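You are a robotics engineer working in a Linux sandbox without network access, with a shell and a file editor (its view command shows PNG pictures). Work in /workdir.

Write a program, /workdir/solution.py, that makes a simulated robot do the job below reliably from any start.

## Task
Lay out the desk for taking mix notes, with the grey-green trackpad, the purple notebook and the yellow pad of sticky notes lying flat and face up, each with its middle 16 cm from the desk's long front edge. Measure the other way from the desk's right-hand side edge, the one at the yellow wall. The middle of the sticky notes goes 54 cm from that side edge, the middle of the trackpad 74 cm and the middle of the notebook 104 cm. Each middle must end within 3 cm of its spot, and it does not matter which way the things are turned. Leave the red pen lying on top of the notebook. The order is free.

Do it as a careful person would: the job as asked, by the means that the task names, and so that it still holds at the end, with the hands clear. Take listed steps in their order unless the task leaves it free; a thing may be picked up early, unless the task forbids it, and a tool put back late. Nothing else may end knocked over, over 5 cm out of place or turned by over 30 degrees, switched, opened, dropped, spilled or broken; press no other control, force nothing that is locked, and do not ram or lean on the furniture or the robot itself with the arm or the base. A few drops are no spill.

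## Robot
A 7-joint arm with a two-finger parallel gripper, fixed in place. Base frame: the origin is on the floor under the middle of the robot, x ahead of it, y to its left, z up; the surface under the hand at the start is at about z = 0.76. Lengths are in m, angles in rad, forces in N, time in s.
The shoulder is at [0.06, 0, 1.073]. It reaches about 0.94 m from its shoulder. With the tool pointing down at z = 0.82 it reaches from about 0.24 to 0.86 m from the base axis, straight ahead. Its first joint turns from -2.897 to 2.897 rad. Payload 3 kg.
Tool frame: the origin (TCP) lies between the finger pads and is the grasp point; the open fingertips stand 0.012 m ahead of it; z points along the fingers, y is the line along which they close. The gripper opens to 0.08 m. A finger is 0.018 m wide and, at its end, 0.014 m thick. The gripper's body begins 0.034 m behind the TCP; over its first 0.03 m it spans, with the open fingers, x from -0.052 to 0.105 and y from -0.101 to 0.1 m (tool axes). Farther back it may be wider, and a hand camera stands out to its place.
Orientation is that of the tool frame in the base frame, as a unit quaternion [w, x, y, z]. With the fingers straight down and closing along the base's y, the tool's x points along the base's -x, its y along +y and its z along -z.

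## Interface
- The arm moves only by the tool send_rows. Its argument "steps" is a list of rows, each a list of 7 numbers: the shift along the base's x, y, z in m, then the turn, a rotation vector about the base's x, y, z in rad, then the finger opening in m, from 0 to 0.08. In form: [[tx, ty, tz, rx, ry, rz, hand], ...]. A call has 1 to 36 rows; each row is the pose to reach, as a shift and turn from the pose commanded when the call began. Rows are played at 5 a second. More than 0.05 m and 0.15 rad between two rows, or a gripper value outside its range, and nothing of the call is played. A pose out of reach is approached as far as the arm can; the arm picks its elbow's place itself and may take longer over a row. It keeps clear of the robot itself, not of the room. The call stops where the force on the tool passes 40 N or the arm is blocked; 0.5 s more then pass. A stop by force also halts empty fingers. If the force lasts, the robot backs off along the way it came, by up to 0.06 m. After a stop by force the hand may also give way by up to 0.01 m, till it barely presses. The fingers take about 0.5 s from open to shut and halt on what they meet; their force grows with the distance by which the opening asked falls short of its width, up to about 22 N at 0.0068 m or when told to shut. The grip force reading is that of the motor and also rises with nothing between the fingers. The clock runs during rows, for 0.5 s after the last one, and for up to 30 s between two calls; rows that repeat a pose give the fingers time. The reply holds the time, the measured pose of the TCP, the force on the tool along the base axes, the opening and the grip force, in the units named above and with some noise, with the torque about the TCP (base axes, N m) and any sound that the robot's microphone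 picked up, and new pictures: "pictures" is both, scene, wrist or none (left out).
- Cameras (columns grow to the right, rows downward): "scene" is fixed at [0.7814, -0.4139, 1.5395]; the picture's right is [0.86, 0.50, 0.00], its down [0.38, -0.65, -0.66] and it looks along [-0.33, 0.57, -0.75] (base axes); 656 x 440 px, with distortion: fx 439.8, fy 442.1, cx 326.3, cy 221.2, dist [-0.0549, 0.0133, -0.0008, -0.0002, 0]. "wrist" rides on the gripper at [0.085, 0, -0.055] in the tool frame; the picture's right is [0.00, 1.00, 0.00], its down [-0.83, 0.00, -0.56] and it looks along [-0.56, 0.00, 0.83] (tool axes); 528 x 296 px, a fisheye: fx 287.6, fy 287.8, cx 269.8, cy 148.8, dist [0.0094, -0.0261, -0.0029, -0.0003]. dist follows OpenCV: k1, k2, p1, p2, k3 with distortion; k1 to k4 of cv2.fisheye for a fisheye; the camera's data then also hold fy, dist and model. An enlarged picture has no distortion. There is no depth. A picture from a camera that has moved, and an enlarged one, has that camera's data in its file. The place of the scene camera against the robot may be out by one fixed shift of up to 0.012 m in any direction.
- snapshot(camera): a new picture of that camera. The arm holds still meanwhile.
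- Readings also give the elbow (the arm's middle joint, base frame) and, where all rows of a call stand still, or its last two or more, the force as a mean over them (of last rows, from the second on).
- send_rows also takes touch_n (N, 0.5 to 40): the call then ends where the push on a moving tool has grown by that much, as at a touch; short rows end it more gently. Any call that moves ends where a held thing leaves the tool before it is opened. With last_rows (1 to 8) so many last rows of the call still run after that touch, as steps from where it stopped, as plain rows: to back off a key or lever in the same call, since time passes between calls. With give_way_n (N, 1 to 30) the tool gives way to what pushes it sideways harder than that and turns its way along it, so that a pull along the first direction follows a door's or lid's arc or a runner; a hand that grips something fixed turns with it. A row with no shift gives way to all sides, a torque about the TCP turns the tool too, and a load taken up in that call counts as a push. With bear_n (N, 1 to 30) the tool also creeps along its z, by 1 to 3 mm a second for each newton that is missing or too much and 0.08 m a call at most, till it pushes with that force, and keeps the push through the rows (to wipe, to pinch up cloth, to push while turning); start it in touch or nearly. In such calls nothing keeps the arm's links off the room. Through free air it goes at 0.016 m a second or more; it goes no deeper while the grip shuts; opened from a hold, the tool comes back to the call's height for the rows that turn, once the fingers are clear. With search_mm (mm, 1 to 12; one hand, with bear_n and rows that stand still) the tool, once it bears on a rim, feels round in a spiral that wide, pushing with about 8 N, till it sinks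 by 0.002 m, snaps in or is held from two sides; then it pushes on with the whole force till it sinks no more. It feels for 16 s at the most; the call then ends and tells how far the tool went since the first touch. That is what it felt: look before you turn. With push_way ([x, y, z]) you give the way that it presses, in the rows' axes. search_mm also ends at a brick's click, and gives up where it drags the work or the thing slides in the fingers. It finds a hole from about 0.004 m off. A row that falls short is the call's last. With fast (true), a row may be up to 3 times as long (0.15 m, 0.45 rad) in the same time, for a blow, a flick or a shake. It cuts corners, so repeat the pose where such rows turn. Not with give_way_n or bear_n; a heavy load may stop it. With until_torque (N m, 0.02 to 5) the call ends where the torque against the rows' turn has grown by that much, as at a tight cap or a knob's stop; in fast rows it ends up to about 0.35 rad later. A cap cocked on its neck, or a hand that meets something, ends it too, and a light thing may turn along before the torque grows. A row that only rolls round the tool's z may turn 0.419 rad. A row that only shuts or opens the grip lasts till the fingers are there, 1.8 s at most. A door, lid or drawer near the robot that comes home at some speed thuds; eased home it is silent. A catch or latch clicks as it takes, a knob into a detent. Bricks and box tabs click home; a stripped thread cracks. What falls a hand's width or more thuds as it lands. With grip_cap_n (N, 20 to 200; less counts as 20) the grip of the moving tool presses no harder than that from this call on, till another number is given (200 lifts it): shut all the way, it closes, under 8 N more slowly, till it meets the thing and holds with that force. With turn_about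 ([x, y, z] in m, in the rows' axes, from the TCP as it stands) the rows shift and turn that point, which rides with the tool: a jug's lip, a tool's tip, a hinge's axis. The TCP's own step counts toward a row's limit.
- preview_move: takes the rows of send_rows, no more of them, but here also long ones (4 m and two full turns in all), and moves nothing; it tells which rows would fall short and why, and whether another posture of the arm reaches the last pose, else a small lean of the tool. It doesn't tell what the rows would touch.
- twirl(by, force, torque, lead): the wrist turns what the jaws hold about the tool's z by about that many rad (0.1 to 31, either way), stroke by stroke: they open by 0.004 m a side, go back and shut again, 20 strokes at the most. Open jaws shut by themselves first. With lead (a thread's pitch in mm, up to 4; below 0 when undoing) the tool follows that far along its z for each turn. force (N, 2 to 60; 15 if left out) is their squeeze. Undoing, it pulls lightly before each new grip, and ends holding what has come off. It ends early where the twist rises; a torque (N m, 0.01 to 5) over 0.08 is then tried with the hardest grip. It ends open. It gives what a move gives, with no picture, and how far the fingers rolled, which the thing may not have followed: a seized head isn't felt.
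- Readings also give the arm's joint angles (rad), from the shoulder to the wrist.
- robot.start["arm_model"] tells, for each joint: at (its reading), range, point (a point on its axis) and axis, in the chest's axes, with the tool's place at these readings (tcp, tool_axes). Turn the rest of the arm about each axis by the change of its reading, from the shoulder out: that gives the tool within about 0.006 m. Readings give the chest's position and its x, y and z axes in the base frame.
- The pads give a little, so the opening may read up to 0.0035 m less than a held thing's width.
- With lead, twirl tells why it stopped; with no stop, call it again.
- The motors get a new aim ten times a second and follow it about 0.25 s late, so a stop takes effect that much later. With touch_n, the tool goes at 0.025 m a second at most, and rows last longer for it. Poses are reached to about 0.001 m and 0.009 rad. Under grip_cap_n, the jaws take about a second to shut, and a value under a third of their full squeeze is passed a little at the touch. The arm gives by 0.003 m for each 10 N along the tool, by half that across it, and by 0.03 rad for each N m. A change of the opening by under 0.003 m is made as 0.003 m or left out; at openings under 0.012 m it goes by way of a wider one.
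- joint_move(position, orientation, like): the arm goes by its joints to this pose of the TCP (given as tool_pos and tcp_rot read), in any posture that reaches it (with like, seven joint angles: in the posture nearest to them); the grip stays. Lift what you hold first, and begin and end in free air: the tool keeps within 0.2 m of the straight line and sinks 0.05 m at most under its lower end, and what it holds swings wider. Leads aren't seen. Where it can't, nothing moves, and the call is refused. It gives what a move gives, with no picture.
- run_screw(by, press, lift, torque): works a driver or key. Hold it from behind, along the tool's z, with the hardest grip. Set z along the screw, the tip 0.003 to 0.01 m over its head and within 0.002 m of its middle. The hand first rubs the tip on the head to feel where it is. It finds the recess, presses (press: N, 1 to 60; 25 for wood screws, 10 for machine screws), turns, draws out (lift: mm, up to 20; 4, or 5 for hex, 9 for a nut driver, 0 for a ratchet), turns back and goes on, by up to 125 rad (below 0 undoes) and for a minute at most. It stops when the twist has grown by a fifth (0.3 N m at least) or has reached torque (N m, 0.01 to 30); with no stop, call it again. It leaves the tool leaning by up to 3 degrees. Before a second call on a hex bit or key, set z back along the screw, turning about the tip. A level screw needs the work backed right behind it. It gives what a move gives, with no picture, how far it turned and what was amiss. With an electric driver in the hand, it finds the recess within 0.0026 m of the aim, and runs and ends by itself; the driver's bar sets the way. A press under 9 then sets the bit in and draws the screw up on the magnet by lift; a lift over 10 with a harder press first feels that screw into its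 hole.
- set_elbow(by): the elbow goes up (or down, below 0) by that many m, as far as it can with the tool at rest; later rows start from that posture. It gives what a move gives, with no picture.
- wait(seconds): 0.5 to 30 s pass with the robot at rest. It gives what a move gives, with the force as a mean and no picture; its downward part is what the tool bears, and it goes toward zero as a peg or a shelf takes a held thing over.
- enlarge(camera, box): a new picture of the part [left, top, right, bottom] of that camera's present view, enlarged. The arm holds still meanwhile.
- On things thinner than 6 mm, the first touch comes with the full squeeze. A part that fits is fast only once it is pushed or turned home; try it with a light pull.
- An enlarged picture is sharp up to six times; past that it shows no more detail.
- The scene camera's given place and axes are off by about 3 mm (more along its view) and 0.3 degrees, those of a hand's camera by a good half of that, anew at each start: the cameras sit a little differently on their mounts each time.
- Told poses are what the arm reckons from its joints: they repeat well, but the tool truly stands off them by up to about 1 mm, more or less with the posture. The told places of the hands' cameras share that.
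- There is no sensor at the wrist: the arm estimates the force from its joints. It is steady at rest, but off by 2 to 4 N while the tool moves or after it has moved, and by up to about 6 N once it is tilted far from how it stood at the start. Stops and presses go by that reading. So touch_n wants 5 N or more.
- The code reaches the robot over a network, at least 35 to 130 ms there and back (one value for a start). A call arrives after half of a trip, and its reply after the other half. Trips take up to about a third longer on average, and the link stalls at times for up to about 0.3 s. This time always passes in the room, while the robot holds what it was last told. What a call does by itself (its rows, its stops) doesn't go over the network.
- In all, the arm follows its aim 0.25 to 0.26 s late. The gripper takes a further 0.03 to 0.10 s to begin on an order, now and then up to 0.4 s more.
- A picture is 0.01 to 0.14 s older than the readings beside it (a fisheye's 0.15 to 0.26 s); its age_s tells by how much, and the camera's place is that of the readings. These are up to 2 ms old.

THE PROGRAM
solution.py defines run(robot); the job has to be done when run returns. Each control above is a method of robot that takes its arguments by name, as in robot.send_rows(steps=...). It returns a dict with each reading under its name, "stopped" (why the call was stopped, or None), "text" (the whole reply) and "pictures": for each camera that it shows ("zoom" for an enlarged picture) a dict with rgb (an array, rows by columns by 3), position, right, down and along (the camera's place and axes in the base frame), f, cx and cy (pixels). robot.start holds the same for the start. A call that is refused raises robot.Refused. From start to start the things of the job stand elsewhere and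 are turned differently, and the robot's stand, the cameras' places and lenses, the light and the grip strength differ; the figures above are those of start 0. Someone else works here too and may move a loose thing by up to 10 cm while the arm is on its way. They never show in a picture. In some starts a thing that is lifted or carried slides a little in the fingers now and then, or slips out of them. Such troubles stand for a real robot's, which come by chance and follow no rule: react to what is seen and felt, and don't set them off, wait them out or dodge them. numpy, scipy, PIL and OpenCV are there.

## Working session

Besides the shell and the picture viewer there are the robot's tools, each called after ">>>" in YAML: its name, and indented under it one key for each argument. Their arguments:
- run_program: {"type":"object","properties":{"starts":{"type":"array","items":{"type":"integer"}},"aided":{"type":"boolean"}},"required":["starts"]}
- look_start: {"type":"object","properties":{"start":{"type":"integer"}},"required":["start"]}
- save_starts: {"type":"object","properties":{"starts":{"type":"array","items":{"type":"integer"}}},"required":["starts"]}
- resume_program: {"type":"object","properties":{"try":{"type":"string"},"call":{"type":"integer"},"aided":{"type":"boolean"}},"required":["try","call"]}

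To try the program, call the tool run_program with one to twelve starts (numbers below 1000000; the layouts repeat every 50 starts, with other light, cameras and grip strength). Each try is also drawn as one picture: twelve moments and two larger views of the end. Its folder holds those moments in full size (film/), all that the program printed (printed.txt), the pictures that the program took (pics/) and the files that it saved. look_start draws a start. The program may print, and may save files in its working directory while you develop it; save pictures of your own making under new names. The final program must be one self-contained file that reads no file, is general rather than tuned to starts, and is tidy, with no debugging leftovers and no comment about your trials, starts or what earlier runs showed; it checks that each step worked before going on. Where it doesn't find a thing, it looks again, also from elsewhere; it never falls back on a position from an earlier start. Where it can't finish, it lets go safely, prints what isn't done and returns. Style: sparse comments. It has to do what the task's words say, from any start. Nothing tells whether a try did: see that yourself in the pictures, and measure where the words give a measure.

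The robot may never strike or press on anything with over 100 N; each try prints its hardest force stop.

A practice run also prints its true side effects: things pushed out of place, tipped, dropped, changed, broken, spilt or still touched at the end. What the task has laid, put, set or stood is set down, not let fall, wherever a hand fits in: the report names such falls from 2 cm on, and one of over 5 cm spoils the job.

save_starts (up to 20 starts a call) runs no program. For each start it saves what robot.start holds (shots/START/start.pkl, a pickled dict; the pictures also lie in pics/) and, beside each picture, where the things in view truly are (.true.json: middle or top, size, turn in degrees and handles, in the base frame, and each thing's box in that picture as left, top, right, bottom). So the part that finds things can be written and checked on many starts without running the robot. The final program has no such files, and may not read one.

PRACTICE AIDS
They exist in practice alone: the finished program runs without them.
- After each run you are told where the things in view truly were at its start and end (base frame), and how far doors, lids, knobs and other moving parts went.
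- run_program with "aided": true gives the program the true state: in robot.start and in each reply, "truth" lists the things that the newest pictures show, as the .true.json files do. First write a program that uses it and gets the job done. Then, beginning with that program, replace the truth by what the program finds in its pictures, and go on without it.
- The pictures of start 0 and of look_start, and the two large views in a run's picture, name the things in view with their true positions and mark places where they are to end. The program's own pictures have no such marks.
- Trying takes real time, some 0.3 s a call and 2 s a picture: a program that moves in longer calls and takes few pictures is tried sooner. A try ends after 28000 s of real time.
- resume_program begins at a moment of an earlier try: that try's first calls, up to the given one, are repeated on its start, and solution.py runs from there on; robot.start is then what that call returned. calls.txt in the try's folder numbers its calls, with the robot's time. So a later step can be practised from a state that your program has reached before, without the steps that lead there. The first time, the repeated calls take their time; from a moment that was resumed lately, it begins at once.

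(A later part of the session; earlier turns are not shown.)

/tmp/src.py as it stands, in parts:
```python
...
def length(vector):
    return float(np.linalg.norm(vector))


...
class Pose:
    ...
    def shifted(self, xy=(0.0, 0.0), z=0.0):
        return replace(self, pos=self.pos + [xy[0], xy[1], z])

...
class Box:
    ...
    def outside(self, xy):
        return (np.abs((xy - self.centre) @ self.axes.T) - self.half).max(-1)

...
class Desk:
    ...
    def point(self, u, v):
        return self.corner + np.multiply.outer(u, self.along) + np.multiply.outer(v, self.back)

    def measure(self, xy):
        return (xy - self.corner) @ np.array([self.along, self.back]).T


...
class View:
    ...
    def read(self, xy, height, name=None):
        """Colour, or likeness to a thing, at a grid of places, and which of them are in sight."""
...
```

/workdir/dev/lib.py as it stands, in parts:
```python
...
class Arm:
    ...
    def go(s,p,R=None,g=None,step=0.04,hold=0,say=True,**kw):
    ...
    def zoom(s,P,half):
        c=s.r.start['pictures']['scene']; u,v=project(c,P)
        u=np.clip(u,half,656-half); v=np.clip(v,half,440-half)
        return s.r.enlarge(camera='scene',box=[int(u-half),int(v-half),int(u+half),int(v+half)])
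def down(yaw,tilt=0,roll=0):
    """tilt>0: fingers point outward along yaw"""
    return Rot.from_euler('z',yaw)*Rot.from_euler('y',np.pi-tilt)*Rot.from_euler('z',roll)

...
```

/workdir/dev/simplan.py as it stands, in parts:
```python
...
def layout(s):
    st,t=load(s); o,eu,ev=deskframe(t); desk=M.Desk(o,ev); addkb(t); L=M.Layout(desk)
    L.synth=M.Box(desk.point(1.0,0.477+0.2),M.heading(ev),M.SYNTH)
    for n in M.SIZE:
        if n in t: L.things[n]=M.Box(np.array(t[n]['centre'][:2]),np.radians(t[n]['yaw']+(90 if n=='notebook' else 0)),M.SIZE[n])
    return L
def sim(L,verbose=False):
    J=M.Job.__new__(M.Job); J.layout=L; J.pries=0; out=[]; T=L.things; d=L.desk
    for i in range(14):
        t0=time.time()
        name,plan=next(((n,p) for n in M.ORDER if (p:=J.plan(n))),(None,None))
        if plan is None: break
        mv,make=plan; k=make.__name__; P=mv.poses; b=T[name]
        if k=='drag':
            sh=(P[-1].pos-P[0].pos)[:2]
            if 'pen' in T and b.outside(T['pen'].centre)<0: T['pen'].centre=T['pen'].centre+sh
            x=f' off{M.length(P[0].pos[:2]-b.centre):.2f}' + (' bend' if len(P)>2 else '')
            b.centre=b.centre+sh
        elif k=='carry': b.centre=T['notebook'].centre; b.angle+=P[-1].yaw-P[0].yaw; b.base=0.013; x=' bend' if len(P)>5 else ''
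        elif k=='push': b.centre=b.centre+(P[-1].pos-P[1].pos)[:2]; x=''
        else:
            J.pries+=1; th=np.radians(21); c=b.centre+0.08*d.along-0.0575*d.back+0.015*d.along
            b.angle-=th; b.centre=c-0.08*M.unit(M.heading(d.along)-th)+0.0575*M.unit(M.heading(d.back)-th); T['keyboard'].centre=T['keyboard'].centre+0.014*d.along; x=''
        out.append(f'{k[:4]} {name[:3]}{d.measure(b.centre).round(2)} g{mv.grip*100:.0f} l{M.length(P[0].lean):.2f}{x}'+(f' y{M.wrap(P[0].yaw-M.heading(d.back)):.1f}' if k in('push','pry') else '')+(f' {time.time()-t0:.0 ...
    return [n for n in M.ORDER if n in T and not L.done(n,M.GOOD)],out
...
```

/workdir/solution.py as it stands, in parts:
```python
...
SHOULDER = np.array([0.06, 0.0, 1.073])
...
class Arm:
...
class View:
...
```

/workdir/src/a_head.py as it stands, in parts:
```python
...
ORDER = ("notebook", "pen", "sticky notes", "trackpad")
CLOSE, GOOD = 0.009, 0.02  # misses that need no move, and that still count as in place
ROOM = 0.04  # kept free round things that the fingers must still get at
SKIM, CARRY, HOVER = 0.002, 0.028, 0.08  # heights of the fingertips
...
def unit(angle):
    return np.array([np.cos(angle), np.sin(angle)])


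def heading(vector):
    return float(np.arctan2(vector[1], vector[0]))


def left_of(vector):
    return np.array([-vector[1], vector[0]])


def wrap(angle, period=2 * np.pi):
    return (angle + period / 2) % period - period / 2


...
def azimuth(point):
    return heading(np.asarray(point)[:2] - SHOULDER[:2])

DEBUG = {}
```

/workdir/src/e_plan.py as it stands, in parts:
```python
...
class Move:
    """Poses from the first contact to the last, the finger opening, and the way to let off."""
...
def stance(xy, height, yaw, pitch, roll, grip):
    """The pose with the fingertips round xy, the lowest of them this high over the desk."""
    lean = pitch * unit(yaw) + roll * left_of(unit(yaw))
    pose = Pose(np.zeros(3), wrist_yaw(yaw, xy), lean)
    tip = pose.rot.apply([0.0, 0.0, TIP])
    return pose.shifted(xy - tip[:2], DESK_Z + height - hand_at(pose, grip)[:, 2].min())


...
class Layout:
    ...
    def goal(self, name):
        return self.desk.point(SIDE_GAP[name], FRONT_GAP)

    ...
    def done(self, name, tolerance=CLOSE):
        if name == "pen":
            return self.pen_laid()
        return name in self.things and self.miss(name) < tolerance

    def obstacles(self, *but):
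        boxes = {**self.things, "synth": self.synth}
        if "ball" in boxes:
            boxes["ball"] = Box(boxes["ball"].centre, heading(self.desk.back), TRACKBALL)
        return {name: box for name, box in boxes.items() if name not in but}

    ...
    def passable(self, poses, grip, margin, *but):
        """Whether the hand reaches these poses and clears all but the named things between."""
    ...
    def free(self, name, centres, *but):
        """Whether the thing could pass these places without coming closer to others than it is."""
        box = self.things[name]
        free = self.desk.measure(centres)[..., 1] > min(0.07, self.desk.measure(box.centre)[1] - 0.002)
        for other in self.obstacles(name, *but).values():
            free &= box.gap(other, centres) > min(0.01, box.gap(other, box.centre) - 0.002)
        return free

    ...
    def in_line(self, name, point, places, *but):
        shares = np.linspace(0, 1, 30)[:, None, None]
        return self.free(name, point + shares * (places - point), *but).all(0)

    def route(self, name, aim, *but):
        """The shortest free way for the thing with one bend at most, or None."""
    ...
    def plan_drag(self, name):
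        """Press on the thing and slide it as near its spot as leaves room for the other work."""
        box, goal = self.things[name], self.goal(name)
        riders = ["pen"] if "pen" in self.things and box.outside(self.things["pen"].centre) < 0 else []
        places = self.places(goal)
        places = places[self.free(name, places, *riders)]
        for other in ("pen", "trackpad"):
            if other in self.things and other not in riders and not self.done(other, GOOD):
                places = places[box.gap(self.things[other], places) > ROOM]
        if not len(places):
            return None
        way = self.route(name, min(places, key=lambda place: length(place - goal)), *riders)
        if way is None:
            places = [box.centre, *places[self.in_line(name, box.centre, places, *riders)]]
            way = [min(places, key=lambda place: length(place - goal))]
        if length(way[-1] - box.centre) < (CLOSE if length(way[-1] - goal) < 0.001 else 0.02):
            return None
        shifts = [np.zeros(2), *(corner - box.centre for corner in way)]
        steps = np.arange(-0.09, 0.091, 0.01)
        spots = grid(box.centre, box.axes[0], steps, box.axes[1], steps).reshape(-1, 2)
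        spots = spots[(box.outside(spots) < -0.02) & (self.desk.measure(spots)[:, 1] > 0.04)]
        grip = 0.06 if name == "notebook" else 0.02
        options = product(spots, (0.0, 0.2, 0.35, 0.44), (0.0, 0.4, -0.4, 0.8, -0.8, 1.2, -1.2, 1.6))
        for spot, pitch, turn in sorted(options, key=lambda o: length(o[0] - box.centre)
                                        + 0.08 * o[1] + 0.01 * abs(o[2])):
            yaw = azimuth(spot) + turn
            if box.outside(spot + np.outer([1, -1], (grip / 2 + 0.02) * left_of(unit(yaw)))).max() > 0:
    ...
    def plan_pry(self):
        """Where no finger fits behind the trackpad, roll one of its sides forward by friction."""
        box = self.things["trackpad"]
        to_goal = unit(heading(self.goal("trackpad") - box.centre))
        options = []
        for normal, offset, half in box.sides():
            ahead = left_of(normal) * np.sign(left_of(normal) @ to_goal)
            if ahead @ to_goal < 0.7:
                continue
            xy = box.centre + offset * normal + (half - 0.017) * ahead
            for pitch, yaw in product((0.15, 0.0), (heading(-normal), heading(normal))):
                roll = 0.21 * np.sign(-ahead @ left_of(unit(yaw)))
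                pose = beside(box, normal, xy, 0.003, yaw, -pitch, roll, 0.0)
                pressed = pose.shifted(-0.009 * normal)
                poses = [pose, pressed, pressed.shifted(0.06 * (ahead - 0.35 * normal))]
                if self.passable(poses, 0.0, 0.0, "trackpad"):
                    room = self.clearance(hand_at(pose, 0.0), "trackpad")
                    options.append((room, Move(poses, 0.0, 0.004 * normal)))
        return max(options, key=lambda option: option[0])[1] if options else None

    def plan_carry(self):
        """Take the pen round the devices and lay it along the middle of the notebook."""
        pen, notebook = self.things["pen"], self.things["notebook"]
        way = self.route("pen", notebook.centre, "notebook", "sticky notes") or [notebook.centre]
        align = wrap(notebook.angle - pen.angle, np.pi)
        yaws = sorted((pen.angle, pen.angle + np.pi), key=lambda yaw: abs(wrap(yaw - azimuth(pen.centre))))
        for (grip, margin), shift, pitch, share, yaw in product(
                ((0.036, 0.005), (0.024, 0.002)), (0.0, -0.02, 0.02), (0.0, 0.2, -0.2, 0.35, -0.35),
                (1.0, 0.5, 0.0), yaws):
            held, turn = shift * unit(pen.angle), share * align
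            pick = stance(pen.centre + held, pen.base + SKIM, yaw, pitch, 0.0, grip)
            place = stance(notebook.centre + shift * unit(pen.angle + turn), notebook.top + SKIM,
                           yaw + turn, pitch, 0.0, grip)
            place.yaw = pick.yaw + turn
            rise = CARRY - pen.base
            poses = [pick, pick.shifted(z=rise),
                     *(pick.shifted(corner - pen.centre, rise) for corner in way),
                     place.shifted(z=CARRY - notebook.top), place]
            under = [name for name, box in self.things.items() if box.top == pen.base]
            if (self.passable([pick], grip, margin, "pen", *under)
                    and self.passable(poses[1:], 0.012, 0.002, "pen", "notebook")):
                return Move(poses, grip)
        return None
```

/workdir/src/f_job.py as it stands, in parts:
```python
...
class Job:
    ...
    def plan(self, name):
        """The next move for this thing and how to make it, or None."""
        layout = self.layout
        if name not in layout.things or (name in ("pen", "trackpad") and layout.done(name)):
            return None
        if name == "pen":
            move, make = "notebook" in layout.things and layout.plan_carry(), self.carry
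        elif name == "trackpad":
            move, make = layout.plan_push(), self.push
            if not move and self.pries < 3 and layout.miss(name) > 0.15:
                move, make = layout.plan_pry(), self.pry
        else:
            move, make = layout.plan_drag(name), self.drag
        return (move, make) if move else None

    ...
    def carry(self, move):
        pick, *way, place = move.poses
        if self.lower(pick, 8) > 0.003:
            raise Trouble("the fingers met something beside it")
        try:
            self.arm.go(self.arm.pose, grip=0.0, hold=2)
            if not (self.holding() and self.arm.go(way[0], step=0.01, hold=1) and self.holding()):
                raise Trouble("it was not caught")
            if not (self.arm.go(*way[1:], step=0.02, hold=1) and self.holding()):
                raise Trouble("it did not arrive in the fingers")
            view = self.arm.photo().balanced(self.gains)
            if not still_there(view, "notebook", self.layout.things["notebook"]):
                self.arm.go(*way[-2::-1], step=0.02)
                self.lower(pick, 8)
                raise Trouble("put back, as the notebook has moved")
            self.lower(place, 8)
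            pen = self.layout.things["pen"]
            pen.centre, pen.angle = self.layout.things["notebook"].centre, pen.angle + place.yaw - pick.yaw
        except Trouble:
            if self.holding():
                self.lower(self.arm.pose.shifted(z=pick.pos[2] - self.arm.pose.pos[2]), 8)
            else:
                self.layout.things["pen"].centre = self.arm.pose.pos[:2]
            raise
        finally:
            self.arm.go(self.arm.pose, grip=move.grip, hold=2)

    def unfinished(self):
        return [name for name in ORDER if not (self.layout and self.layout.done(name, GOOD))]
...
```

View /tmp/a.png

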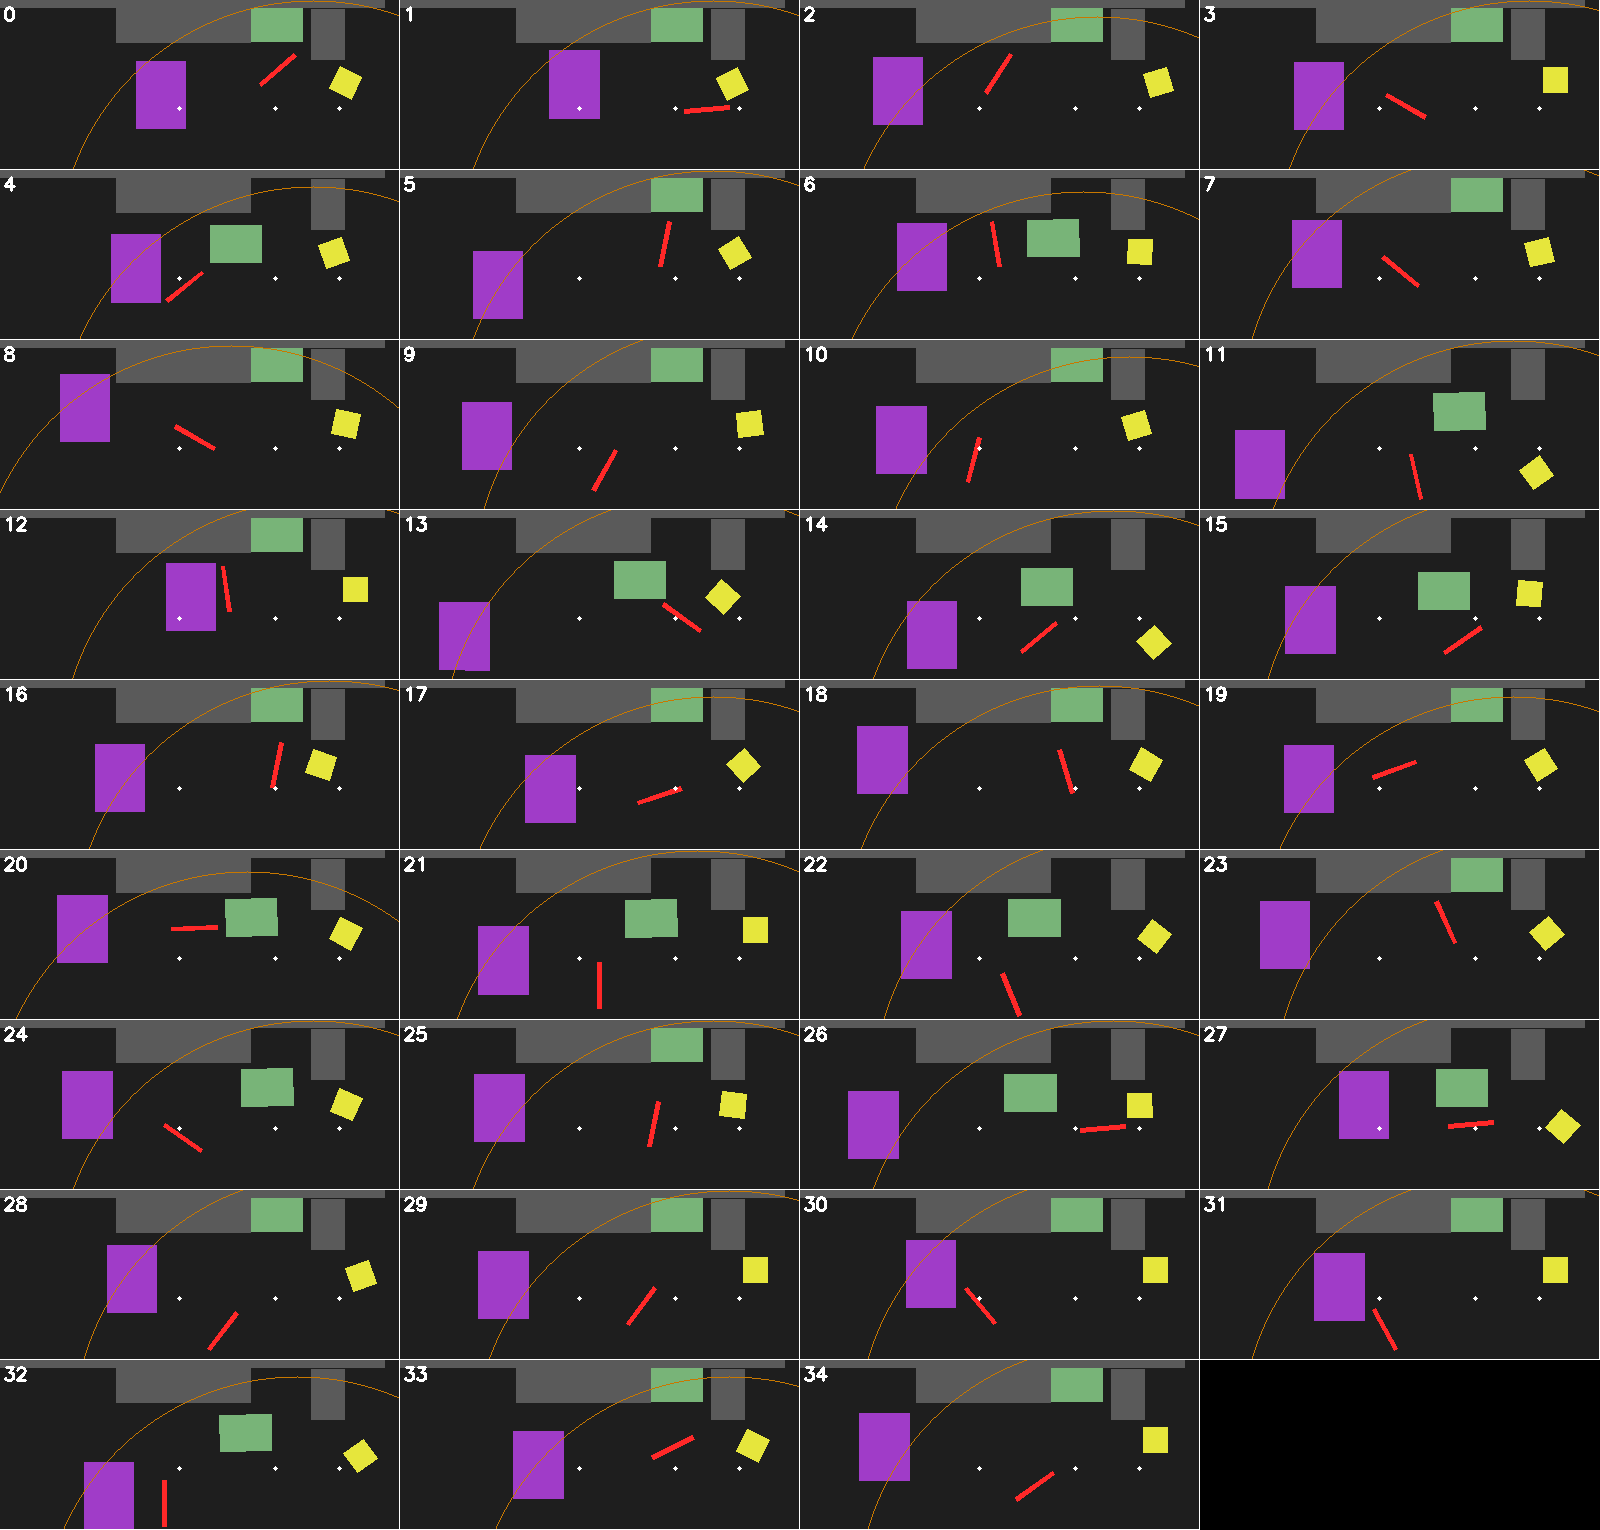

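```bash
cd /workdir && python3 - <<'E'
p=open('src/e_plan.py').read()
a=p.index("        places = self.places(goal)\n"); b=p.index("        if length(way[-1] - box.centre) <")
p=p[:a]+'''        places = self.places(goal)
        reach = np.linalg.norm(places - SHOULDER[:2], axis=1)
        places = places[(reach < max(0.75, length(goal - SHOULDER[:2]) + 0.02))
                        & (self.desk.measure(places)[:, 1] > 0.095) & self.free(name, places, *riders)]
        for other in {"pen", "trackpad"} & set(self.things) - set(riders):
            if not self.done(other, GOOD):
                zone = self.things[other]
                zone = replace(zone, size=(0.04, 0.012)) if other == "pen" else zone
                places = places[box.gap(zone, places) > ROOM]
        places = places[np.argsort(np.linalg.norm(places - goal, axis=1))]
        way = len(places) and (self.route(name, places[0], *riders)
                               or list(places[self.in_line(name, box.centre, places, *riders)][:1]))
        if not way:
            return None
'''+p[b:]
p=p.replace("pressed.shifted(0.06 * (ahead - 0.35 * normal))","pressed.shifted(0.07 * (ahead - 0.35 * normal))")
open('src/e_plan.py','w').write(p)
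E
sed -i 's/th=np.radians(21)/th=np.radians(25)/' dev/simplan.py; cd dev; time python3 simplan.py | sed 's/drag sti\[0.54 0.16\] g2 l0.00 off0.00/S/; s/drag not\[1.04 0.16\] g6 l0.00 off0.00/N/'
```

```text
0   N; carr pen[1.04 0.16] g4 l0.00; S; pry tra[0.73 0.39] g0 l0.26 y1.6; push tra[0.75 0.35] g0 l0.35 y0.0; push tra[0.76 0.2 ] g6 l0.35 y-0.4; push tra[0.73 0.17] g6 l0.00 y1.1; push tra[0.74 0.16] g6 l0.00 y-0.4
1   N; carr pen[1.04 0.16] g4 l0.00; S; pry tra[0.73 0.39] g0 l0.26 y1.6; push tra[0.75 0.35] g0 l0.35 y0.0; push tra[0.76 0.2 ] g6 l0.35 y-0.4; push tra[0.73 0.17] g6 l0.00 y1.1; push tra[0.74 0.16] g6 l0.00 y-0.4
2   drag not[1.12 0.16] g6 l0.35 off0.00; carr pen[1.12 0.16] g4 l0.00; N; S; pry tra[0.73 0.39] g0 l0.26 y1.6; push tra[0.75 0.35] g0 l0.35 y0.0; push tra[0.76 0.2 ] g6 l0.35 y-0.4; push tra[0.73 0.17] g6 l0.00 y1.1; push tra[0.74 0.16] g6 l0.00 y-0.4
3   drag not[1.11 0.16] g6 l0.20 off0.00; carr pen[1.11 0.16] g4 l0.00; N; S; pry tra[0.73 0.39] g0 l0.26 y1.6; push tra[0.75 0.35] g0 l0.35 y0.0; push tra[0.76 0.2 ] g6 l0.35 y-0.4; push tra[0.73 0.17] g6 l0.00 y1.1; push tra[0.74 0.16] g6 l0.00 y-0.4
4   drag not[1.17 0.15] g6 l0.00 off0.00; carr pen[1.17 0.15] g4 l0.00; drag not[1.07 0.16] g6 l0.00 off0.00; S; push tra[0.72 0.22] g6 l0.00 y1.6; N; push tra[0.74 0.16] g6 l0.00 y0.0
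5   drag not[1.04 0.16] g6 l0.00 off0.01; carr pen[1.04 0.16] g4 l0.00; S; pry tra[0.73 0.39] g0 l0.26 y1.6; push tra[0.75 0.35] g0 l0.35 y0.0; push tra[0.76 0.2 ] g6 l0.35 y-0.4; push tra[0.73 0.17] g6 l0.00 y1.1; push tra[0.74 0.16] g6 l0.00 y-0.4
6   drag not[1.11 0.15] g6 l0.00 off0.00; carr pen[1.11 0.15] g4 l0.00; N; S; push tra[0.72 0.26] g6 l0.00 y1.6; push tra[0.74 0.16] g6 l0.00 y0.0
7   drag not[1.12 0.16] g6 l0.00 off0.00; carr pen[1.12 0.16] g4 l0.00; N; S; pry tra[0.73 0.39] g0 l0.26 y1.6; push tra[0.75 0.35] g0 l0.35 y0.0; push tra[0.76 0.2 ] g6 l0.35 y-0.4; push tra[0.73 0.17] g6 l0.00 y1.1; push tra[0.74 0.16] g6 l0.00 y-0.4
8   drag not[1.13 0.1 ] g6 l0.00 off0.00 bend; carr pen[1.13 0.1 ] g4 l0.00; N; S; pry tra[0.73 0.39] g0 l0.26 y1.6; push tra[0.75 0.36] g0 l0.35 y0.0; push tra[0.76 0.2 ] g6 l0.35 y-0.4; push tra[0.73 0.17] g6 l0.00 y1.1; push tra[0.74 0.16] g6 l0.00 y-0.4
9   drag not[1.1  0.16] g6 l0.44 off0.02; carr pen[1.1  0.16] g4 l0.00; N; S; pry tra[0.73 0.39] g0 l0.26 y1.6; push tra[0.75 0.35] g0 l0.35 y0.0; push tra[0.76 0.2 ] g6 l0.35 y-0.4; push tra[0.73 0.17] g6 l0.00 y1.1; push tra[0.74 0.16] g6 l0.00 y-0.4
10  LEFT ['notebook', 'pen'] S; pry tra[0.73 0.39] g0 l0.26 y1.6; push tra[0.75 0.35] g0 l0.35 y0.0; push tra[0.76 0.2 ] g6 l0.35 y-0.4; push tra[0.73 0.17] g6 l0.00 y1.1; push tra[0.74 0.16] g6 l0.00 y-0.4
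11   drag not[1.06 0.16] g6 l0.44 off0.03; carr pen[1.06 0.16] g4 l0.00; N; S; push tra[0.74 0.16] g6 l0.00 y0.0
12   N; carr pen[1.04 0.16] g4 l0.00; S; pry tra[0.73 0.39] g0 l0.26 y1.6; push tra[0.75 0.35] g0 l0.35 y0.0; push tra[0.76 0.2 ] g6 l0.35 y-0.4; push tra[0.73 0.17] g6 l0.00 y1.1; push tra[0.74 0.16] g6 l0.00 y-0.4
13   drag not[1.05 0.16] g6 l0.20 off0.00; carr pen[1.05 0.16] g4 l0.00; S; push tra[0.8  0.14] g6 l0.00 y0.0; N; push tra[0.74 0.16] g6 l0.00 y1.6
14   N; carr pen[1.04 0.16] g4 l0.00; S; push tra[0.79 0.14] g6 l0.00 y-0.0; push tra[0.74 0.16] g6 l0.00 y1.6
15   N; carr pen[1.04 0.16] g4 l0.00 bend; S; push tra[0.72 0.21] g6 l0.00 y1.6; push tra[0.74 0.16] g6 l0.00 y0.0
16   drag not[1.04 0.16] g6 l0.20 off0.00; carr pen[1.04 0.16] g4 l0.00; S; pry tra[0.73 0.39] g0 l0.26 y1.6; push tra[0.75 0.35] g0 l0.35 y0.0; push tra[0.76 0.2 ] g6 l0.35 y-0.4; push tra[0.73 0.17] g6 l0.00 y1.1; push tra[0.74 0.16] g6 l0.00 y-0.4
17   N; carr pen[1.04 0.16] g4 l0.00; S; pry tra[0.73 0.39] g0 l0.26 y1.6; push tra[0.75 0.35] g0 l0.35 y0.0; push tra[0.76 0.2 ] g6 l0.35 y-0.4; push tra[0.73 0.17] g6 l0.00 y1.1; push tra[0.74 0.16] g6 l0.00 y-0.4
18   drag not[1.04 0.16] g6 l0.44 off0.02; carr pen[1.04 0.16] g4 l0.00; S; pry tra[0.73 0.39] g0 l0.26 y1.6; push tra[0.75 0.36] g0 l0.35 y0.0; push tra[0.76 0.2 ] g6 l0.35 y-0.4; push tra[0.73 0.17] g6 l0.00 y1.1; push tra[0.74 0.16] g6 l0.00 y-0.4
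19   drag not[1.15 0.16] g6 l0.20 off0.01; carr pen[1.15 0.16] g4 l0.00; N; S; pry tra[0.73 0.39] g0 l0.26 y1.6; push tra[0.75 0.35] g0 l0.35 y0.0; push tra[0.76 0.2 ] g6 l0.35 y-0.4; push tra[0.73 0.17] g6 l0.00 y1.1; push tra[0.74 0.16] g6 l0.00 y-0.4
20   drag not[1.04 0.1 ] g6 l0.00 off0.01 bend; carr pen[1.04 0.1 ] g4 l0.00; N; S; push tra[0.72 0.26] g6 l0.00 y1.6; push tra[0.74 0.16] g6 l0.00 y0.0
21   drag not[1.11 0.16] g6 l0.00 off0.00; carr pen[1.11 0.16] g4 l0.00; N; S; push tra[0.72 0.25] g6 l0.00 y1.6; push tra[0.74 0.16] g6 l0.00 y0.0
22   drag not[1.08 0.16] g6 l0.00 off0.00; carr pen[1.08 0.16] g4 l0.00; S; push tra[0.72 0.23] g6 l0.00 y1.6; N; push tra[0.74 0.16] g6 l0.00 y0.0
23   drag not[1.04 0.16] g6 l0.44 off0.04; carr pen[1.04 0.16] g4 l0.00; S; pry tra[0.73 0.39] g0 l0.26 y1.6; push tra[0.75 0.35] g0 l0.35 y0.0; push tra[0.76 0.2 ] g6 l0.35 y-0.4; push tra[0.73 0.17] g6 l0.00 y1.1; push tra[0.74 0.16] g6 l0.00 y-0.4
24   drag not[1.18 0.16] g6 l0.44 off0.02; carr pen[1.18 0.16] g4 l0.00; N; S; push tra[0.74 0.16] g6 l0.00 y0.0
25   drag not[1.04 0.16] g6 l0.35 off0.00; carr pen[1.04 0.16] g4 l0.00; S; pry tra[0.73 0.39] g0 l0.26 y1.6; push tra[0.75 0.35] g0 l0.35 y0.0; push tra[0.76 0.2 ] g6 l0.35 y-0.4; push tra[0.73 0.17] g6 l0.00 y1.1; push tra[0.74 0.16] g6 l0.00 y-0.4
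26   drag not[1.08 0.16] g6 l0.44 off0.02; carr pen[1.08 0.16] g4 l0.00; S; push tra[0.73 0.22] g6 l0.00 y1.6; N; push tra[0.74 0.16] g6 l0.00 y0.0
27   N; carr pen[1.04 0.16] g4 l0.00; S; push tra[0.72 0.26] g6 l0.00 y1.6; push tra[0.74 0.16] g6 l0.00 y0.0
28   N; carr pen[1.04 0.16] g4 l0.00; S; pry tra[0.73 0.39] g0 l0.26 y1.6; push tra[0.75 0.35] g0 l0.35 y0.0; push tra[0.76 0.2 ] g6 l0.35 y-0.4; push tra[0.73 0.17] g6 l0.00 y1.1; push tra[0.74 0.16] g6 l0.00 y-0.4
29   drag not[1.04 0.16] g6 l0.44 off0.01; carr pen[1.04 0.16] g4 l0.00; S; pry tra[0.73 0.39] g0 l0.26 y1.6; push tra[0.75 0.35] g0 l0.35 y0.0; push tra[0.76 0.2 ] g6 l0.35 y-0.4; push tra[0.73 0.17] g6 l0.00 y1.1; push tra[0.74 0.16] g6 l0.00 y-0.4
30   drag not[1.18 0.16] g6 l0.00 off0.00; carr pen[1.18 0.16] g4 l0.00; N; S; pry tra[0.73 0.39] g0 l0.26 y1.6; push tra[0.75 0.35] g0 l0.35 y0.0; push tra[0.76 0.2 ] g6 l0.35 y-0.4; push tra[0.73 0.17] g6 l0.00 y1.1; push tra[0.74 0.16] g6 l0.00 y-0.4
31   drag not[1.04 0.25] g6 l0.00 off0.00 bend; carr pen[1.04 0.25] g4 l0.00; N; S; pry tra[0.73 0.39] g0 l0.26 y1.6; push tra[0.75 0.35] g0 l0.35 y0.0; push tra[0.76 0.2 ] g6 l0.35 y-0.4; push tra[0.73 0.17] g6 l0.00 y1.1; push tra[0.74 0.16] g6 l0.00 y-0.4
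32   drag not[1.04 0.24] g6 l0.00 off0.00 bend; carr pen[1.04 0.24] g4 l0.00; N; S; push tra[0.78 0.15] g6 l0.00 y0.0; push tra[0.74 0.16] g6 l0.00 y1.6
33   N; carr pen[1.04 0.16] g4 l0.00; S; pry tra[0.73 0.39] g0 l0.26 y1.6; push tra[0.75 0.35] g0 l0.35 y0.0; push tra[0.76 0.2 ] g6 l0.35 y-0.4; push tra[0.73 0.17] g6 l0.00 y1.1; push tra[0.74 0.16] g6 l0.00 y-0.4
34   drag not[1.04 0.16] g6 l0.44 off0.01; carr pen[1.04 0.16] g4 l0.00; S; pry tra[0.73 0.39] g0 l0.26 y1.6; push tra[0.75 0.35] g0 l0.35 y0.0; push tra[0.76 0.2 ] g6 l0.35 y-0.4; push tra[0.73 0.17] g6 l0.00 y1.1; push tra[0.74 0.16] g6 l0.00 y-0.4
real	0m27.627s
user	0m26.577s
sys	0m0.543s
```

```bash
cd /workdir && python3 - <<'E'
p=open('src/e_plan.py').read()
a=p.index("    def plan_carry(self):")
p=p[:a]+'''    def plan_carry(self, aim, height, angle):
        """Take the pen round the devices and lay it down, turned to the angle if the arm can."""
        pen = self.things["pen"]
        way = self.route("pen", aim, "notebook", "sticky notes") or [aim]
        yaws = sorted((pen.angle, pen.angle + np.pi), key=lambda yaw: abs(wrap(yaw - azimuth(pen.centre))))
        under = [name for name, box in self.things.items() if box.top == pen.base]
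        for (grip, margin), shift, pitch, share, yaw in product(
                ((0.036, 0.005), (0.024, 0.002)), (0.0, -0.02, 0.02), (0.0, 0.2, -0.2, 0.35, -0.35),
                (1.0, 0.5, 0.0), yaws):
            turn = share * wrap(angle - pen.angle, np.pi)
            pick = stance(pen.centre + shift * unit(pen.angle), pen.base + SKIM, yaw, pitch, 0.0, grip)
            place = stance(aim + shift * unit(pen.angle + turn), height + SKIM, yaw + turn, pitch, 0.0, grip)
            place.yaw = pick.yaw + turn
            lifted = [pick.shifted(corner - pen.centre, CARRY - pen.base) for corner in (pen.centre, *way)]
            poses = [pick, *lifted, place.shifted(z=CARRY - height), place]
            if (self.passable([pick], grip, margin, "pen", *under)
                    and self.passable(poses[1:], 0.012, 0.002, "pen", "notebook")):
                return Move(poses, grip)
        return None

    def plan_pen(self):
        """Lay the pen along the notebook; failing that, put it out of the notebook's way."""
        pen, notebook = self.things["pen"], self.things["notebook"]
        move = self.plan_carry(notebook.centre, notebook.top, notebook.angle)
        if move or self.done("notebook", GOOD):
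            return move
        places = self.places(pen.centre)
        places = places[self.free("pen", places)]
        stops = [replace(notebook, centre=c) for c in np.linspace(notebook.centre, self.goal("notebook"), 6)]
        for box in (*stops, *self.obstacles("pen").values()):
            places = places[pen.gap(box, places) > ROOM]
        aim = min(places, key=lambda place: length(place - pen.centre), default=pen.centre)
        return self.plan_carry(aim, 0.0, pen.angle) if length(aim - pen.centre) > 0.015 else None
'''
open('src/e_plan.py','w').write(p)
j=open('src/f_job.py').read()
j=j.replace("layout.plan_carry(), self.carry","layout.plan_pen(), self.carry")
j=j.replace('''            pen = self.layout.things["pen"]
            pen.centre, pen.angle = self.layout.things["notebook"].centre, pen.angle + place.yaw - pick.yaw
''','').replace('''            else:
                self.layout.things["pen"].centre = self.arm.pose.pos[:2]
            raise
        finally:
''','''            raise
        finally:
            self.layout.things["pen"].centre = self.arm.pose.pos[:2]
''')
open('src/f_job.py','w').write(j)
h=open('src/a_head.py').read().replace("CLOSE, GOOD = 0.009, 0.02","CLOSE, GOOD = 0.012, 0.02"); open('src/a_head.py','w').write(h)
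s=open('dev/simplan.py').read().replace("b.centre=T['notebook'].centre; b.angle","b.centre=b.centre+(P[-1].pos-P[0].pos)[:2]; b.angle").replace("b.base=0.013;","b.base=0.013*(T['notebook'].outside(b.centre)<0);"); open('dev/simplan.py','w').write(s)
E
cat > dev/wrap.py <<'E'

# ---- development logging
import pickle, time, traceback
np.set_printoptions(precision=3, suppress=True, linewidth=200)
LOG = open('log.txt', 'w'); VIEWS = []; T = {}; TAG = ['survey']
_print = print
def print(*a): _print(*a, file=LOG, flush=True); _print(*a)
def log(*a): _print(*a, file=LOG, flush=True)
def upd(r):
    for t in r.get('truth', []):
        if not t['name'].endswith('key') or t['name'] == 'keypad enter key': T[t['name']] = t
def photo(self):
    r = self.robot.snapshot(camera='wrist'); upd(r)
    VIEWS.append(dict(tag=TAG[0], pic=r['pictures']['wrist'], pos=self.pose.pos, yaw=self.pose.yaw, lean=self.pose.lean, grip=self.grip, truth=dict(T)))
    return View(r['pictures']['wrist'], self.pose, self.grip)
Arm.photo = photo
_play = Arm.play
def play(self, poses, grip, **o):
    ok = _play(self, poses, grip, **o); r = self.reply
    if not ok or r.get('heard') or 'heard' in r['text']:
        log('   !!', TAG[0], 't', r['clock'], 'z', round(r['tool_pos'][2] - 0.7725, 4), r['stopped'], r.get('heard', ''), r['wrist_force'], [v for k, v in r.items() if k.startswith('out of')])
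    return ok
Arm.play = play
_spot = Job.spot
def spot(self, name, views, near=None):
    ok = _spot(self, name, views, near); d = self.layout.desk
    if not ok: log(f'  spot {name} v{len(VIEWS)-1} FAILED {DEBUG[name]:.2f}'); return ok
    b = self.layout.things[name]; e = ''
    if name in T:
        per = {'pen': 360, 'sticky notes': 90}.get(name, 180)
        e = 'err %s %.0f' % (((b.centre - T[name]['centre'][:2]) @ np.array([d.along, d.back]).T * 1000).round(), wrap(np.degrees(b.angle) - T[name]['yaw'] - 90 * (name == 'notebook'), per))
    log(f'  spot {name} v{len(VIEWS)-1} {d.measure(b.centre)} {np.degrees(wrap(b.angle-heading(d.along),np.pi)):.0f} s{DEBUG[name]:.2f}', e)
    return ok
Job.spot = spot
_look = Job.look
def look(self, name): TAG[0] = name; return _look(self, name)
Job.look = look
_attempt = Job.attempt
def attempt(self, name, move, make):
    TAG[0] = 'hover ' + name; P = move.poses; d = self.layout.desk
    log(f'{make.__name__} {name} t{self.arm.reply["clock"]:.0f} {d.measure(P[0].pos[:2])}->{d.measure(P[-1].pos[:2])} g{move.grip} lean{length(P[0].lean):.2f} yaw{wrap(P[0].yaw-heading(d.back)):.2f}')
    return _attempt(self, name, move, make)
Job.attempt = attempt
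_lower = Job.lower
def lower(self, pose, force):
    h = _lower(self, pose, force); log(f'   lower {h*1000:.1f} F{self.arm.reply["wrist_force"]} w{self.arm.reply["grip_width"]}'); return h
Job.lower = lower
_survey = Job.survey
def survey(self):
    _survey(self); d = self.layout.desk; e = ''
    if 'desk front' in T:
        t = T['desk front']; eu = -unit(np.radians(t['yaw'])); ev = -left_of(eu); o = np.array(t['top'][:2]) - 0.99 * eu - 0.16 * ev
        e = [((d.point(u, 0.16) - o - u * eu - 0.16 * ev) @ np.array([eu, ev]).T * 1000).round() for u in (0.54, 1.04)]
    log('desk', d.corner, d.back, 'err', e, 'synth', round(d.measure(self.layout.synth.centre)[1] - 0.2, 4), 'views', len(VIEWS))
Job.survey = survey
_run = run
def run(robot):
    upd(robot.start)
    try: _run(robot)
    except Exception: log(traceback.format_exc()); raise
    finally: pickle.dump(dict(views=VIEWS), open('data.pkl', 'wb'))
E
cat > build.sh <<'E'
#!/bin/bash
cd /workdir; cat src/*.py > solution.py; [ "$1" = dev ] && cat dev/wrap.py >> solution.py; python3 -m py_compile solution.py && wc -l solution.py
E
chmod +x build.sh; ./build.sh dev; cd dev; python3 simplan.py 10
```

```text
1024 solution.py
10   carr pen[0.91 0.08] g4 l0.00; drag not[1.04 0.16] g6 l0.44 off0.03; carr pen[1.04 0.16] g4 l0.00; drag sti[0.54 0.16] g2 l0.00 off0.00; pry tra[0.73 0.39] g0 l0.26 y1.6; push tra[0.75 0.35] g0 l0.35 y0.0; push tra[0.76 0.2 ] g6 l0.35 y-0.4; push tra[0.73 0.17] g6 l0.00 y1.1
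```

>>> run_program:
  starts: [0]
  aided: true

```text
start 0: the program ran to its end; ended at 215 s after 132 calls; force stops 0; side effects: none; picture: runs/011_start0/film.png
truly, at the start (base frame, m): trackpad middle [0.788, 0.115, 0.765], turned -90.0 degrees; desk front top [0.52, 0.37, 0.76], turned -90.0 degrees; notebook middle [0.562, 0.477, 0.766], turned -90.0 degrees; pen middle [0.642, 0.112, 0.765], turned 131.0 degrees; sticky notes middle [0.601, -0.1, 0.765], turned 154.0 degrees; left arrow key middle [0.737, 0.326, 0.767], slid to -0.0 (shut 0.0, open 0.001); second control key middle [0.736, 0.353, 0.767], slid to -0.0 (shut 0.0, open 0.001); down arrow key middle [0.737, 0.308, 0.767], slid to -0.0 (shut 0.0, open 0.001); right arrow key middle [0.737, 0.29, 0.767], slid to -0.0 (shut 0.0, open 0.001); menu key middle [0.736, 0.378, 0.767], slid to -0.0 (shut 0.0, open 0.001); second alt key middle [0.736, 0.401, 0.767], slid to -0.0 (shut 0.0, open 0.001); keypad zero key middle [0.738, 0.258, 0.767], slid to -0.0 (shut 0.0, open 0.001); keypad full-stop key middle [0.738, 0.231, 0.767], slid to -0.0 (shut 0.0, open 0.001); up arrow key middle [0.755, 0.308, 0.767], slid to -0.0 (shut 0.0, open 0.001); second shift key middle [0.754, 0.365, 0.767], slid to -0.0 (shut 0.0, open 0.001); keypad enter key middle [0.738, 0.212, 0.767], slid to -0.0 (shut 0.0, open 0.001)
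truly, at the end (base frame, m): trackpad middle [0.766, 0.138, 0.765], turned -115.0 degrees; desk front top [0.52, 0.37, 0.76], turned -90.0 degrees; notebook middle [0.521, 0.428, 0.766], turned -95.0 degrees; pen middle [0.525, 0.425, 0.778], turned 175.0 degrees; sticky notes middle [0.523, -0.076, 0.765], turned 154.0 degrees; menu click button middle [0.71, -0.079, 0.776], slid to -0.0 (shut 0.0, open 0.001); main click button middle [0.706, -0.018, 0.776], slid to -0.0 (shut 0.0, open 0.001); trackball ball middle [0.753, -0.045, 0.795], turned -90.0 degrees; trackball middle [0.748, -0.048, 0.776], turned -87.0 degrees; cassette middle [0.56, -0.34, 0.766], turned -102.0 degrees; cassette middle [0.44, -0.33, 0.766], turned -83.0 degrees; trackpad click plate middle [0.764, 0.139, 0.768], slid to -0.0 (shut 0.0, open 0.001); backup drive middle [0.7, -0.375, 0.765], turned -82.0 degrees; treble b key middle [0.893, 0.065, 0.817], turned to -0.0 degrees (shut 0.0, open 3.0); highest c key middle [0.902, 0.044, 0.817], turned to -0.0 degrees (shut 0.0, open 3.0); treble a key middle [0.892, 0.089, 0.817], turned to -0.0 degrees (shut 0.0, open 3.0)
truly, parts that move: left arrow key slides from 0 (shut) to 1 (open) mm: -0 at the start, -0 to -0 on the way, -0 at the end; second control key slides from 0 (shut) to 1 (open) mm: -0 at the start, -0 to -0 on the way, -0 at the end; down arrow key slides from 0 (shut) to 1 (open) mm: -0 at the start, -0 to -0 on the way, -0 at the end; right arrow key slides from 0 (shut) to 1 (open) mm: -0 at the start, -0 to -0 on the way, -0 at the end; menu key slides from 0 (shut) to 1 (open) mm: -0 at the start, -0 to -0 on the way, -0 at the end; second alt key slides from 0 (shut) to 1 (open) mm: -0 at the start, -0 to -0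 on the way, -0 at the end; keypad zero key slides from 0 (shut) to 1 (open) mm: -0 at the start, -0 to -0 on the way, -0 at the end; keypad full-stop key slides from 0 (shut) to 1 (open) mm: -0 at the start, -0 to -0 on the way, -0 at the end
Not in place: trackpad.
```

```bash
cd /workdir && cat runs/011_start0/log.txt
```

```text
  spot notebook v4 [1.088 0.201] 90 s1.21 err [-6.  2.] -0
  spot trackpad v4 [0.733 0.425] 0 s0.94 err [-1. -2.] -0
  spot sticky notes v4 [0.515 0.24 ] -26 s1.21 err [-2. -1.] -1
  spot pen v4 [0.73  0.277] 41 s1.23 err [ 0. -3.] -1
  spot keyboard v4 [1.029 0.42 ] 1 s0.83 
  spot ball v4 [0.575 0.389] -6 s1.05 
desk [ 0.358 -0.617] [ 1.    -0.004] err [array([3., 0.]), array([3., 3.])] synth 0.475 views 5
  spot notebook v5 [1.089 0.202] -89 s0.93 err [-5.  2.] 1
drag notebook t24 [1.089 0.202]->[1.04 0.16] g0.06 lean0.00 yaw0.76
   lower 2.4 F[-1.3, -4.6, 7.3] w0.0601
  spot notebook v7 [1.081 0.195] -90 s0.92 err [-5.  1.] 1
drag notebook t38 [1.081 0.195]->[1.04 0.16] g0.06 lean0.00 yaw0.75
   lower 2.4 F[-2.4, -3.1, 9.0] w0.0601
  spot notebook v9 [1.066 0.182] 87 s0.90 err [-4.  1.] 0
drag notebook t50 [1.066 0.182]->[1.04 0.16] g0.06 lean0.00 yaw0.75
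   lower 2.2 F[-2.4, -4.7, 8.4] w0.0601
  spot notebook v11 [1.065 0.181] 87 s0.90 err [-5.  2.] 0
drag notebook t62 [1.065 0.181]->[1.04 0.16] g0.06 lean0.00 yaw0.75
   lower 2.4 F[-3.0, -5.2, 9.2] w0.0601
  spot notebook v13 [1.06  0.178] 86 s0.91 err [-5.  2.] 1
drag notebook t75 [1.06  0.178]->[1.04 0.16] g0.06 lean0.00 yaw0.75
   lower 2.2 F[-3.0, -4.3, 8.5] w0.0598
  spot notebook v15 [1.042 0.16 ] 86 s0.94 err [-3.  2.] 0
  spot pen v16 [0.729 0.278] 42 s1.28 err [-0. -3.] 0
carry pen t90 [0.729 0.278]->[1.042 0.16 ] g0.036 lean0.00 yaw-0.84
   lower -0.4 F[-0.6, -2.4, 1.4] w0.0354
   lower -0.3 F[-1.3, -2.3, 1.6] w0.0088
  spot pen v19 [1.04  0.163] 86 s1.31 err [-2.  0.] 0
  spot keyboard v20 [1.026 0.421] 1 s0.99 
  spot sticky notes v21 [0.516 0.238] -26 s1.31 err [-1. -2.] -1
drag sticky notes t122 [0.516 0.238]->[0.54 0.16] g0.02 lean0.00 yaw-0.18
   lower 2.4 F[-4.2, -2.3, 7.2] w0.0198
  spot sticky notes v23 [0.54 0.16] -26 s1.29 err [-1. -2.] -0
  spot sticky notes v24 [0.54  0.161] -26 s1.28 err [-1. -2.] -1
  spot sticky notes v25 [0.54  0.161] -26 s1.28 err [-1. -1.] -0
  spot trackpad v26 [0.732 0.425] 0 s0.76 err [-1. -2.] 0
pry trackpad t142 [0.64  0.382]->[0.673 0.312] g0.0 lean0.21 yaw-1.56
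   lower 1.2 F[-0.6, -0.7, 3.5] w0.0
  spot trackpad v28 [0.741 0.415] -7 s0.76 err [-0. -3.] -1
pry trackpad t164 [0.656 0.36 ]->[0.699 0.295] g0.0 lean0.26 yaw1.44
   lower -0.5 F[-1.9, -1.1, 1.0] w0.0
  spot trackpad v30 [0.748 0.408] -17 s0.71 err [-1. -2.] -0
  spot keyboard v31 [1.051 0.424] -0 s0.94 
pry trackpad t186 [0.673 0.34 ]->[0.726 0.283] g0.0 lean0.26 yaw1.28
   lower -0.1 F[-0.5, -3.3, 2.4] w0.0
  spot trackpad v33 [0.756 0.402] -25 s0.71 err [-1. -2.] -0
  spot notebook v34 [1.041 0.161] 86 s0.89 err [-5.  2.] 1
  spot pen v35 [1.041 0.162] 86 s1.32 err [-2. -1.] 0
  spot sticky notes v36 [0.54  0.161] -26 s1.28 err [-1. -2.] -0
Not in place: trackpad.
```

View /workdir/runs/011_start0/film.png

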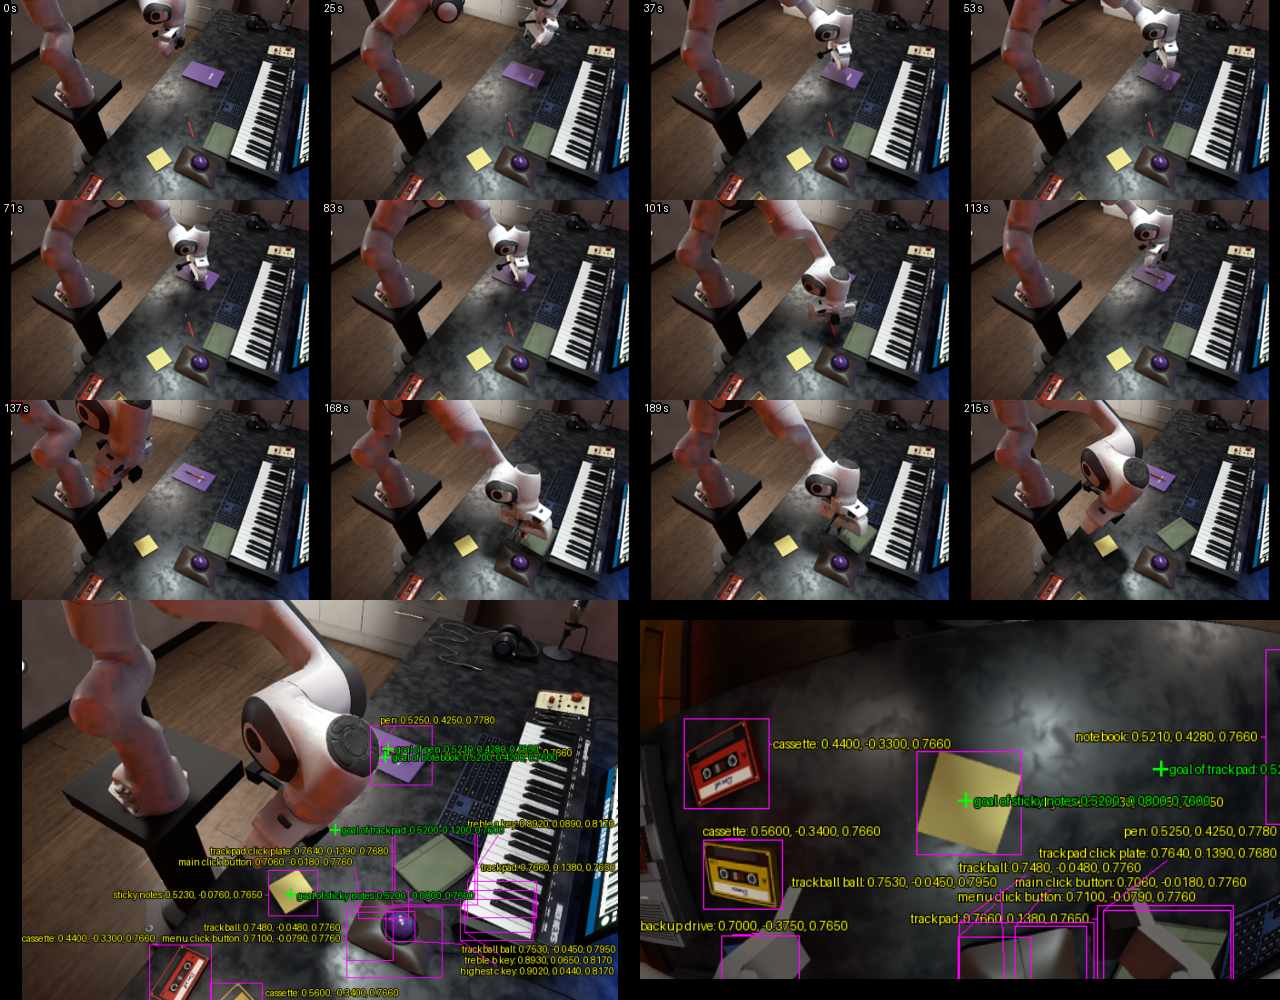

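```bash
cd /workdir && cat > dev/e2.py <<'E'

import sys
def run(robot):
    sys.stdout=open('log.txt','w')
    try: main(robot)
    finally: sys.stdout.flush()
def main(robot):
    a=Arm(robot); a.names=['notebook']
    a.go([0.56,0.477,0.85],down(0),g=0.06,say=False)
    p=np.array([0.562,0.477,0.7855])
    a.go(p+[0,0,0.005],step=0.02,hold=2)
    for depth,d in((0.003,-1),(0.005,1),(0.008,-1)):
        print('depth',depth)
        a.go(p-[0,0,depth],step=0.001,hold=2)
        p[1]+=0.02*d; a.go(p-[0,0,depth],step=0.002,hold=2)
        p[1]+=0.03*d; a.go(p-[0,0,depth],step=0.01,hold=2)
    a.go(p+[0,0,0.08],step=0.01,say=False)
    a.names=['trackpad','keypad enter key']
    t=np.radians(12)
    R=Rot.from_euler('y',-t)*down(np.pi/2)
    def tcp(low): return np.array(low)-R.apply([0,0,0.012])+np.array([np.cos(t),0,np.sin(t)])*0.0145
    a.go([0.6,0.1,0.95],down(0),g=0,say=False)
    p=np.array([0.748,0.023,0.7615])
    a.go(tcp(p+[0,0,0.09]),R,say=False)
    a.go(tcp(p+[0,0,0.02]),R,step=0.02,hold=2)
    a.go(tcp(p),R,step=0.004,hold=2)
    for d in [(0,0.008)]+[(-0.01,0.0035)]*7:
        p[:2]+=d
        a.go(tcp(p),step=0.002,hold=2,pictures='scene')
    a.zoom([0.76,0.06,0.78],60)
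    p[1]-=0.003; a.go(tcp(p))
    p[2]+=0.1; a.go(tcp(p),step=0.02)
    a.go([0.78,0.10,0.98],down(0,-0.3),pictures='wrist')
E
cat dev/lib.py dev/e2.py > solution.py
```

```text
(no output)
```

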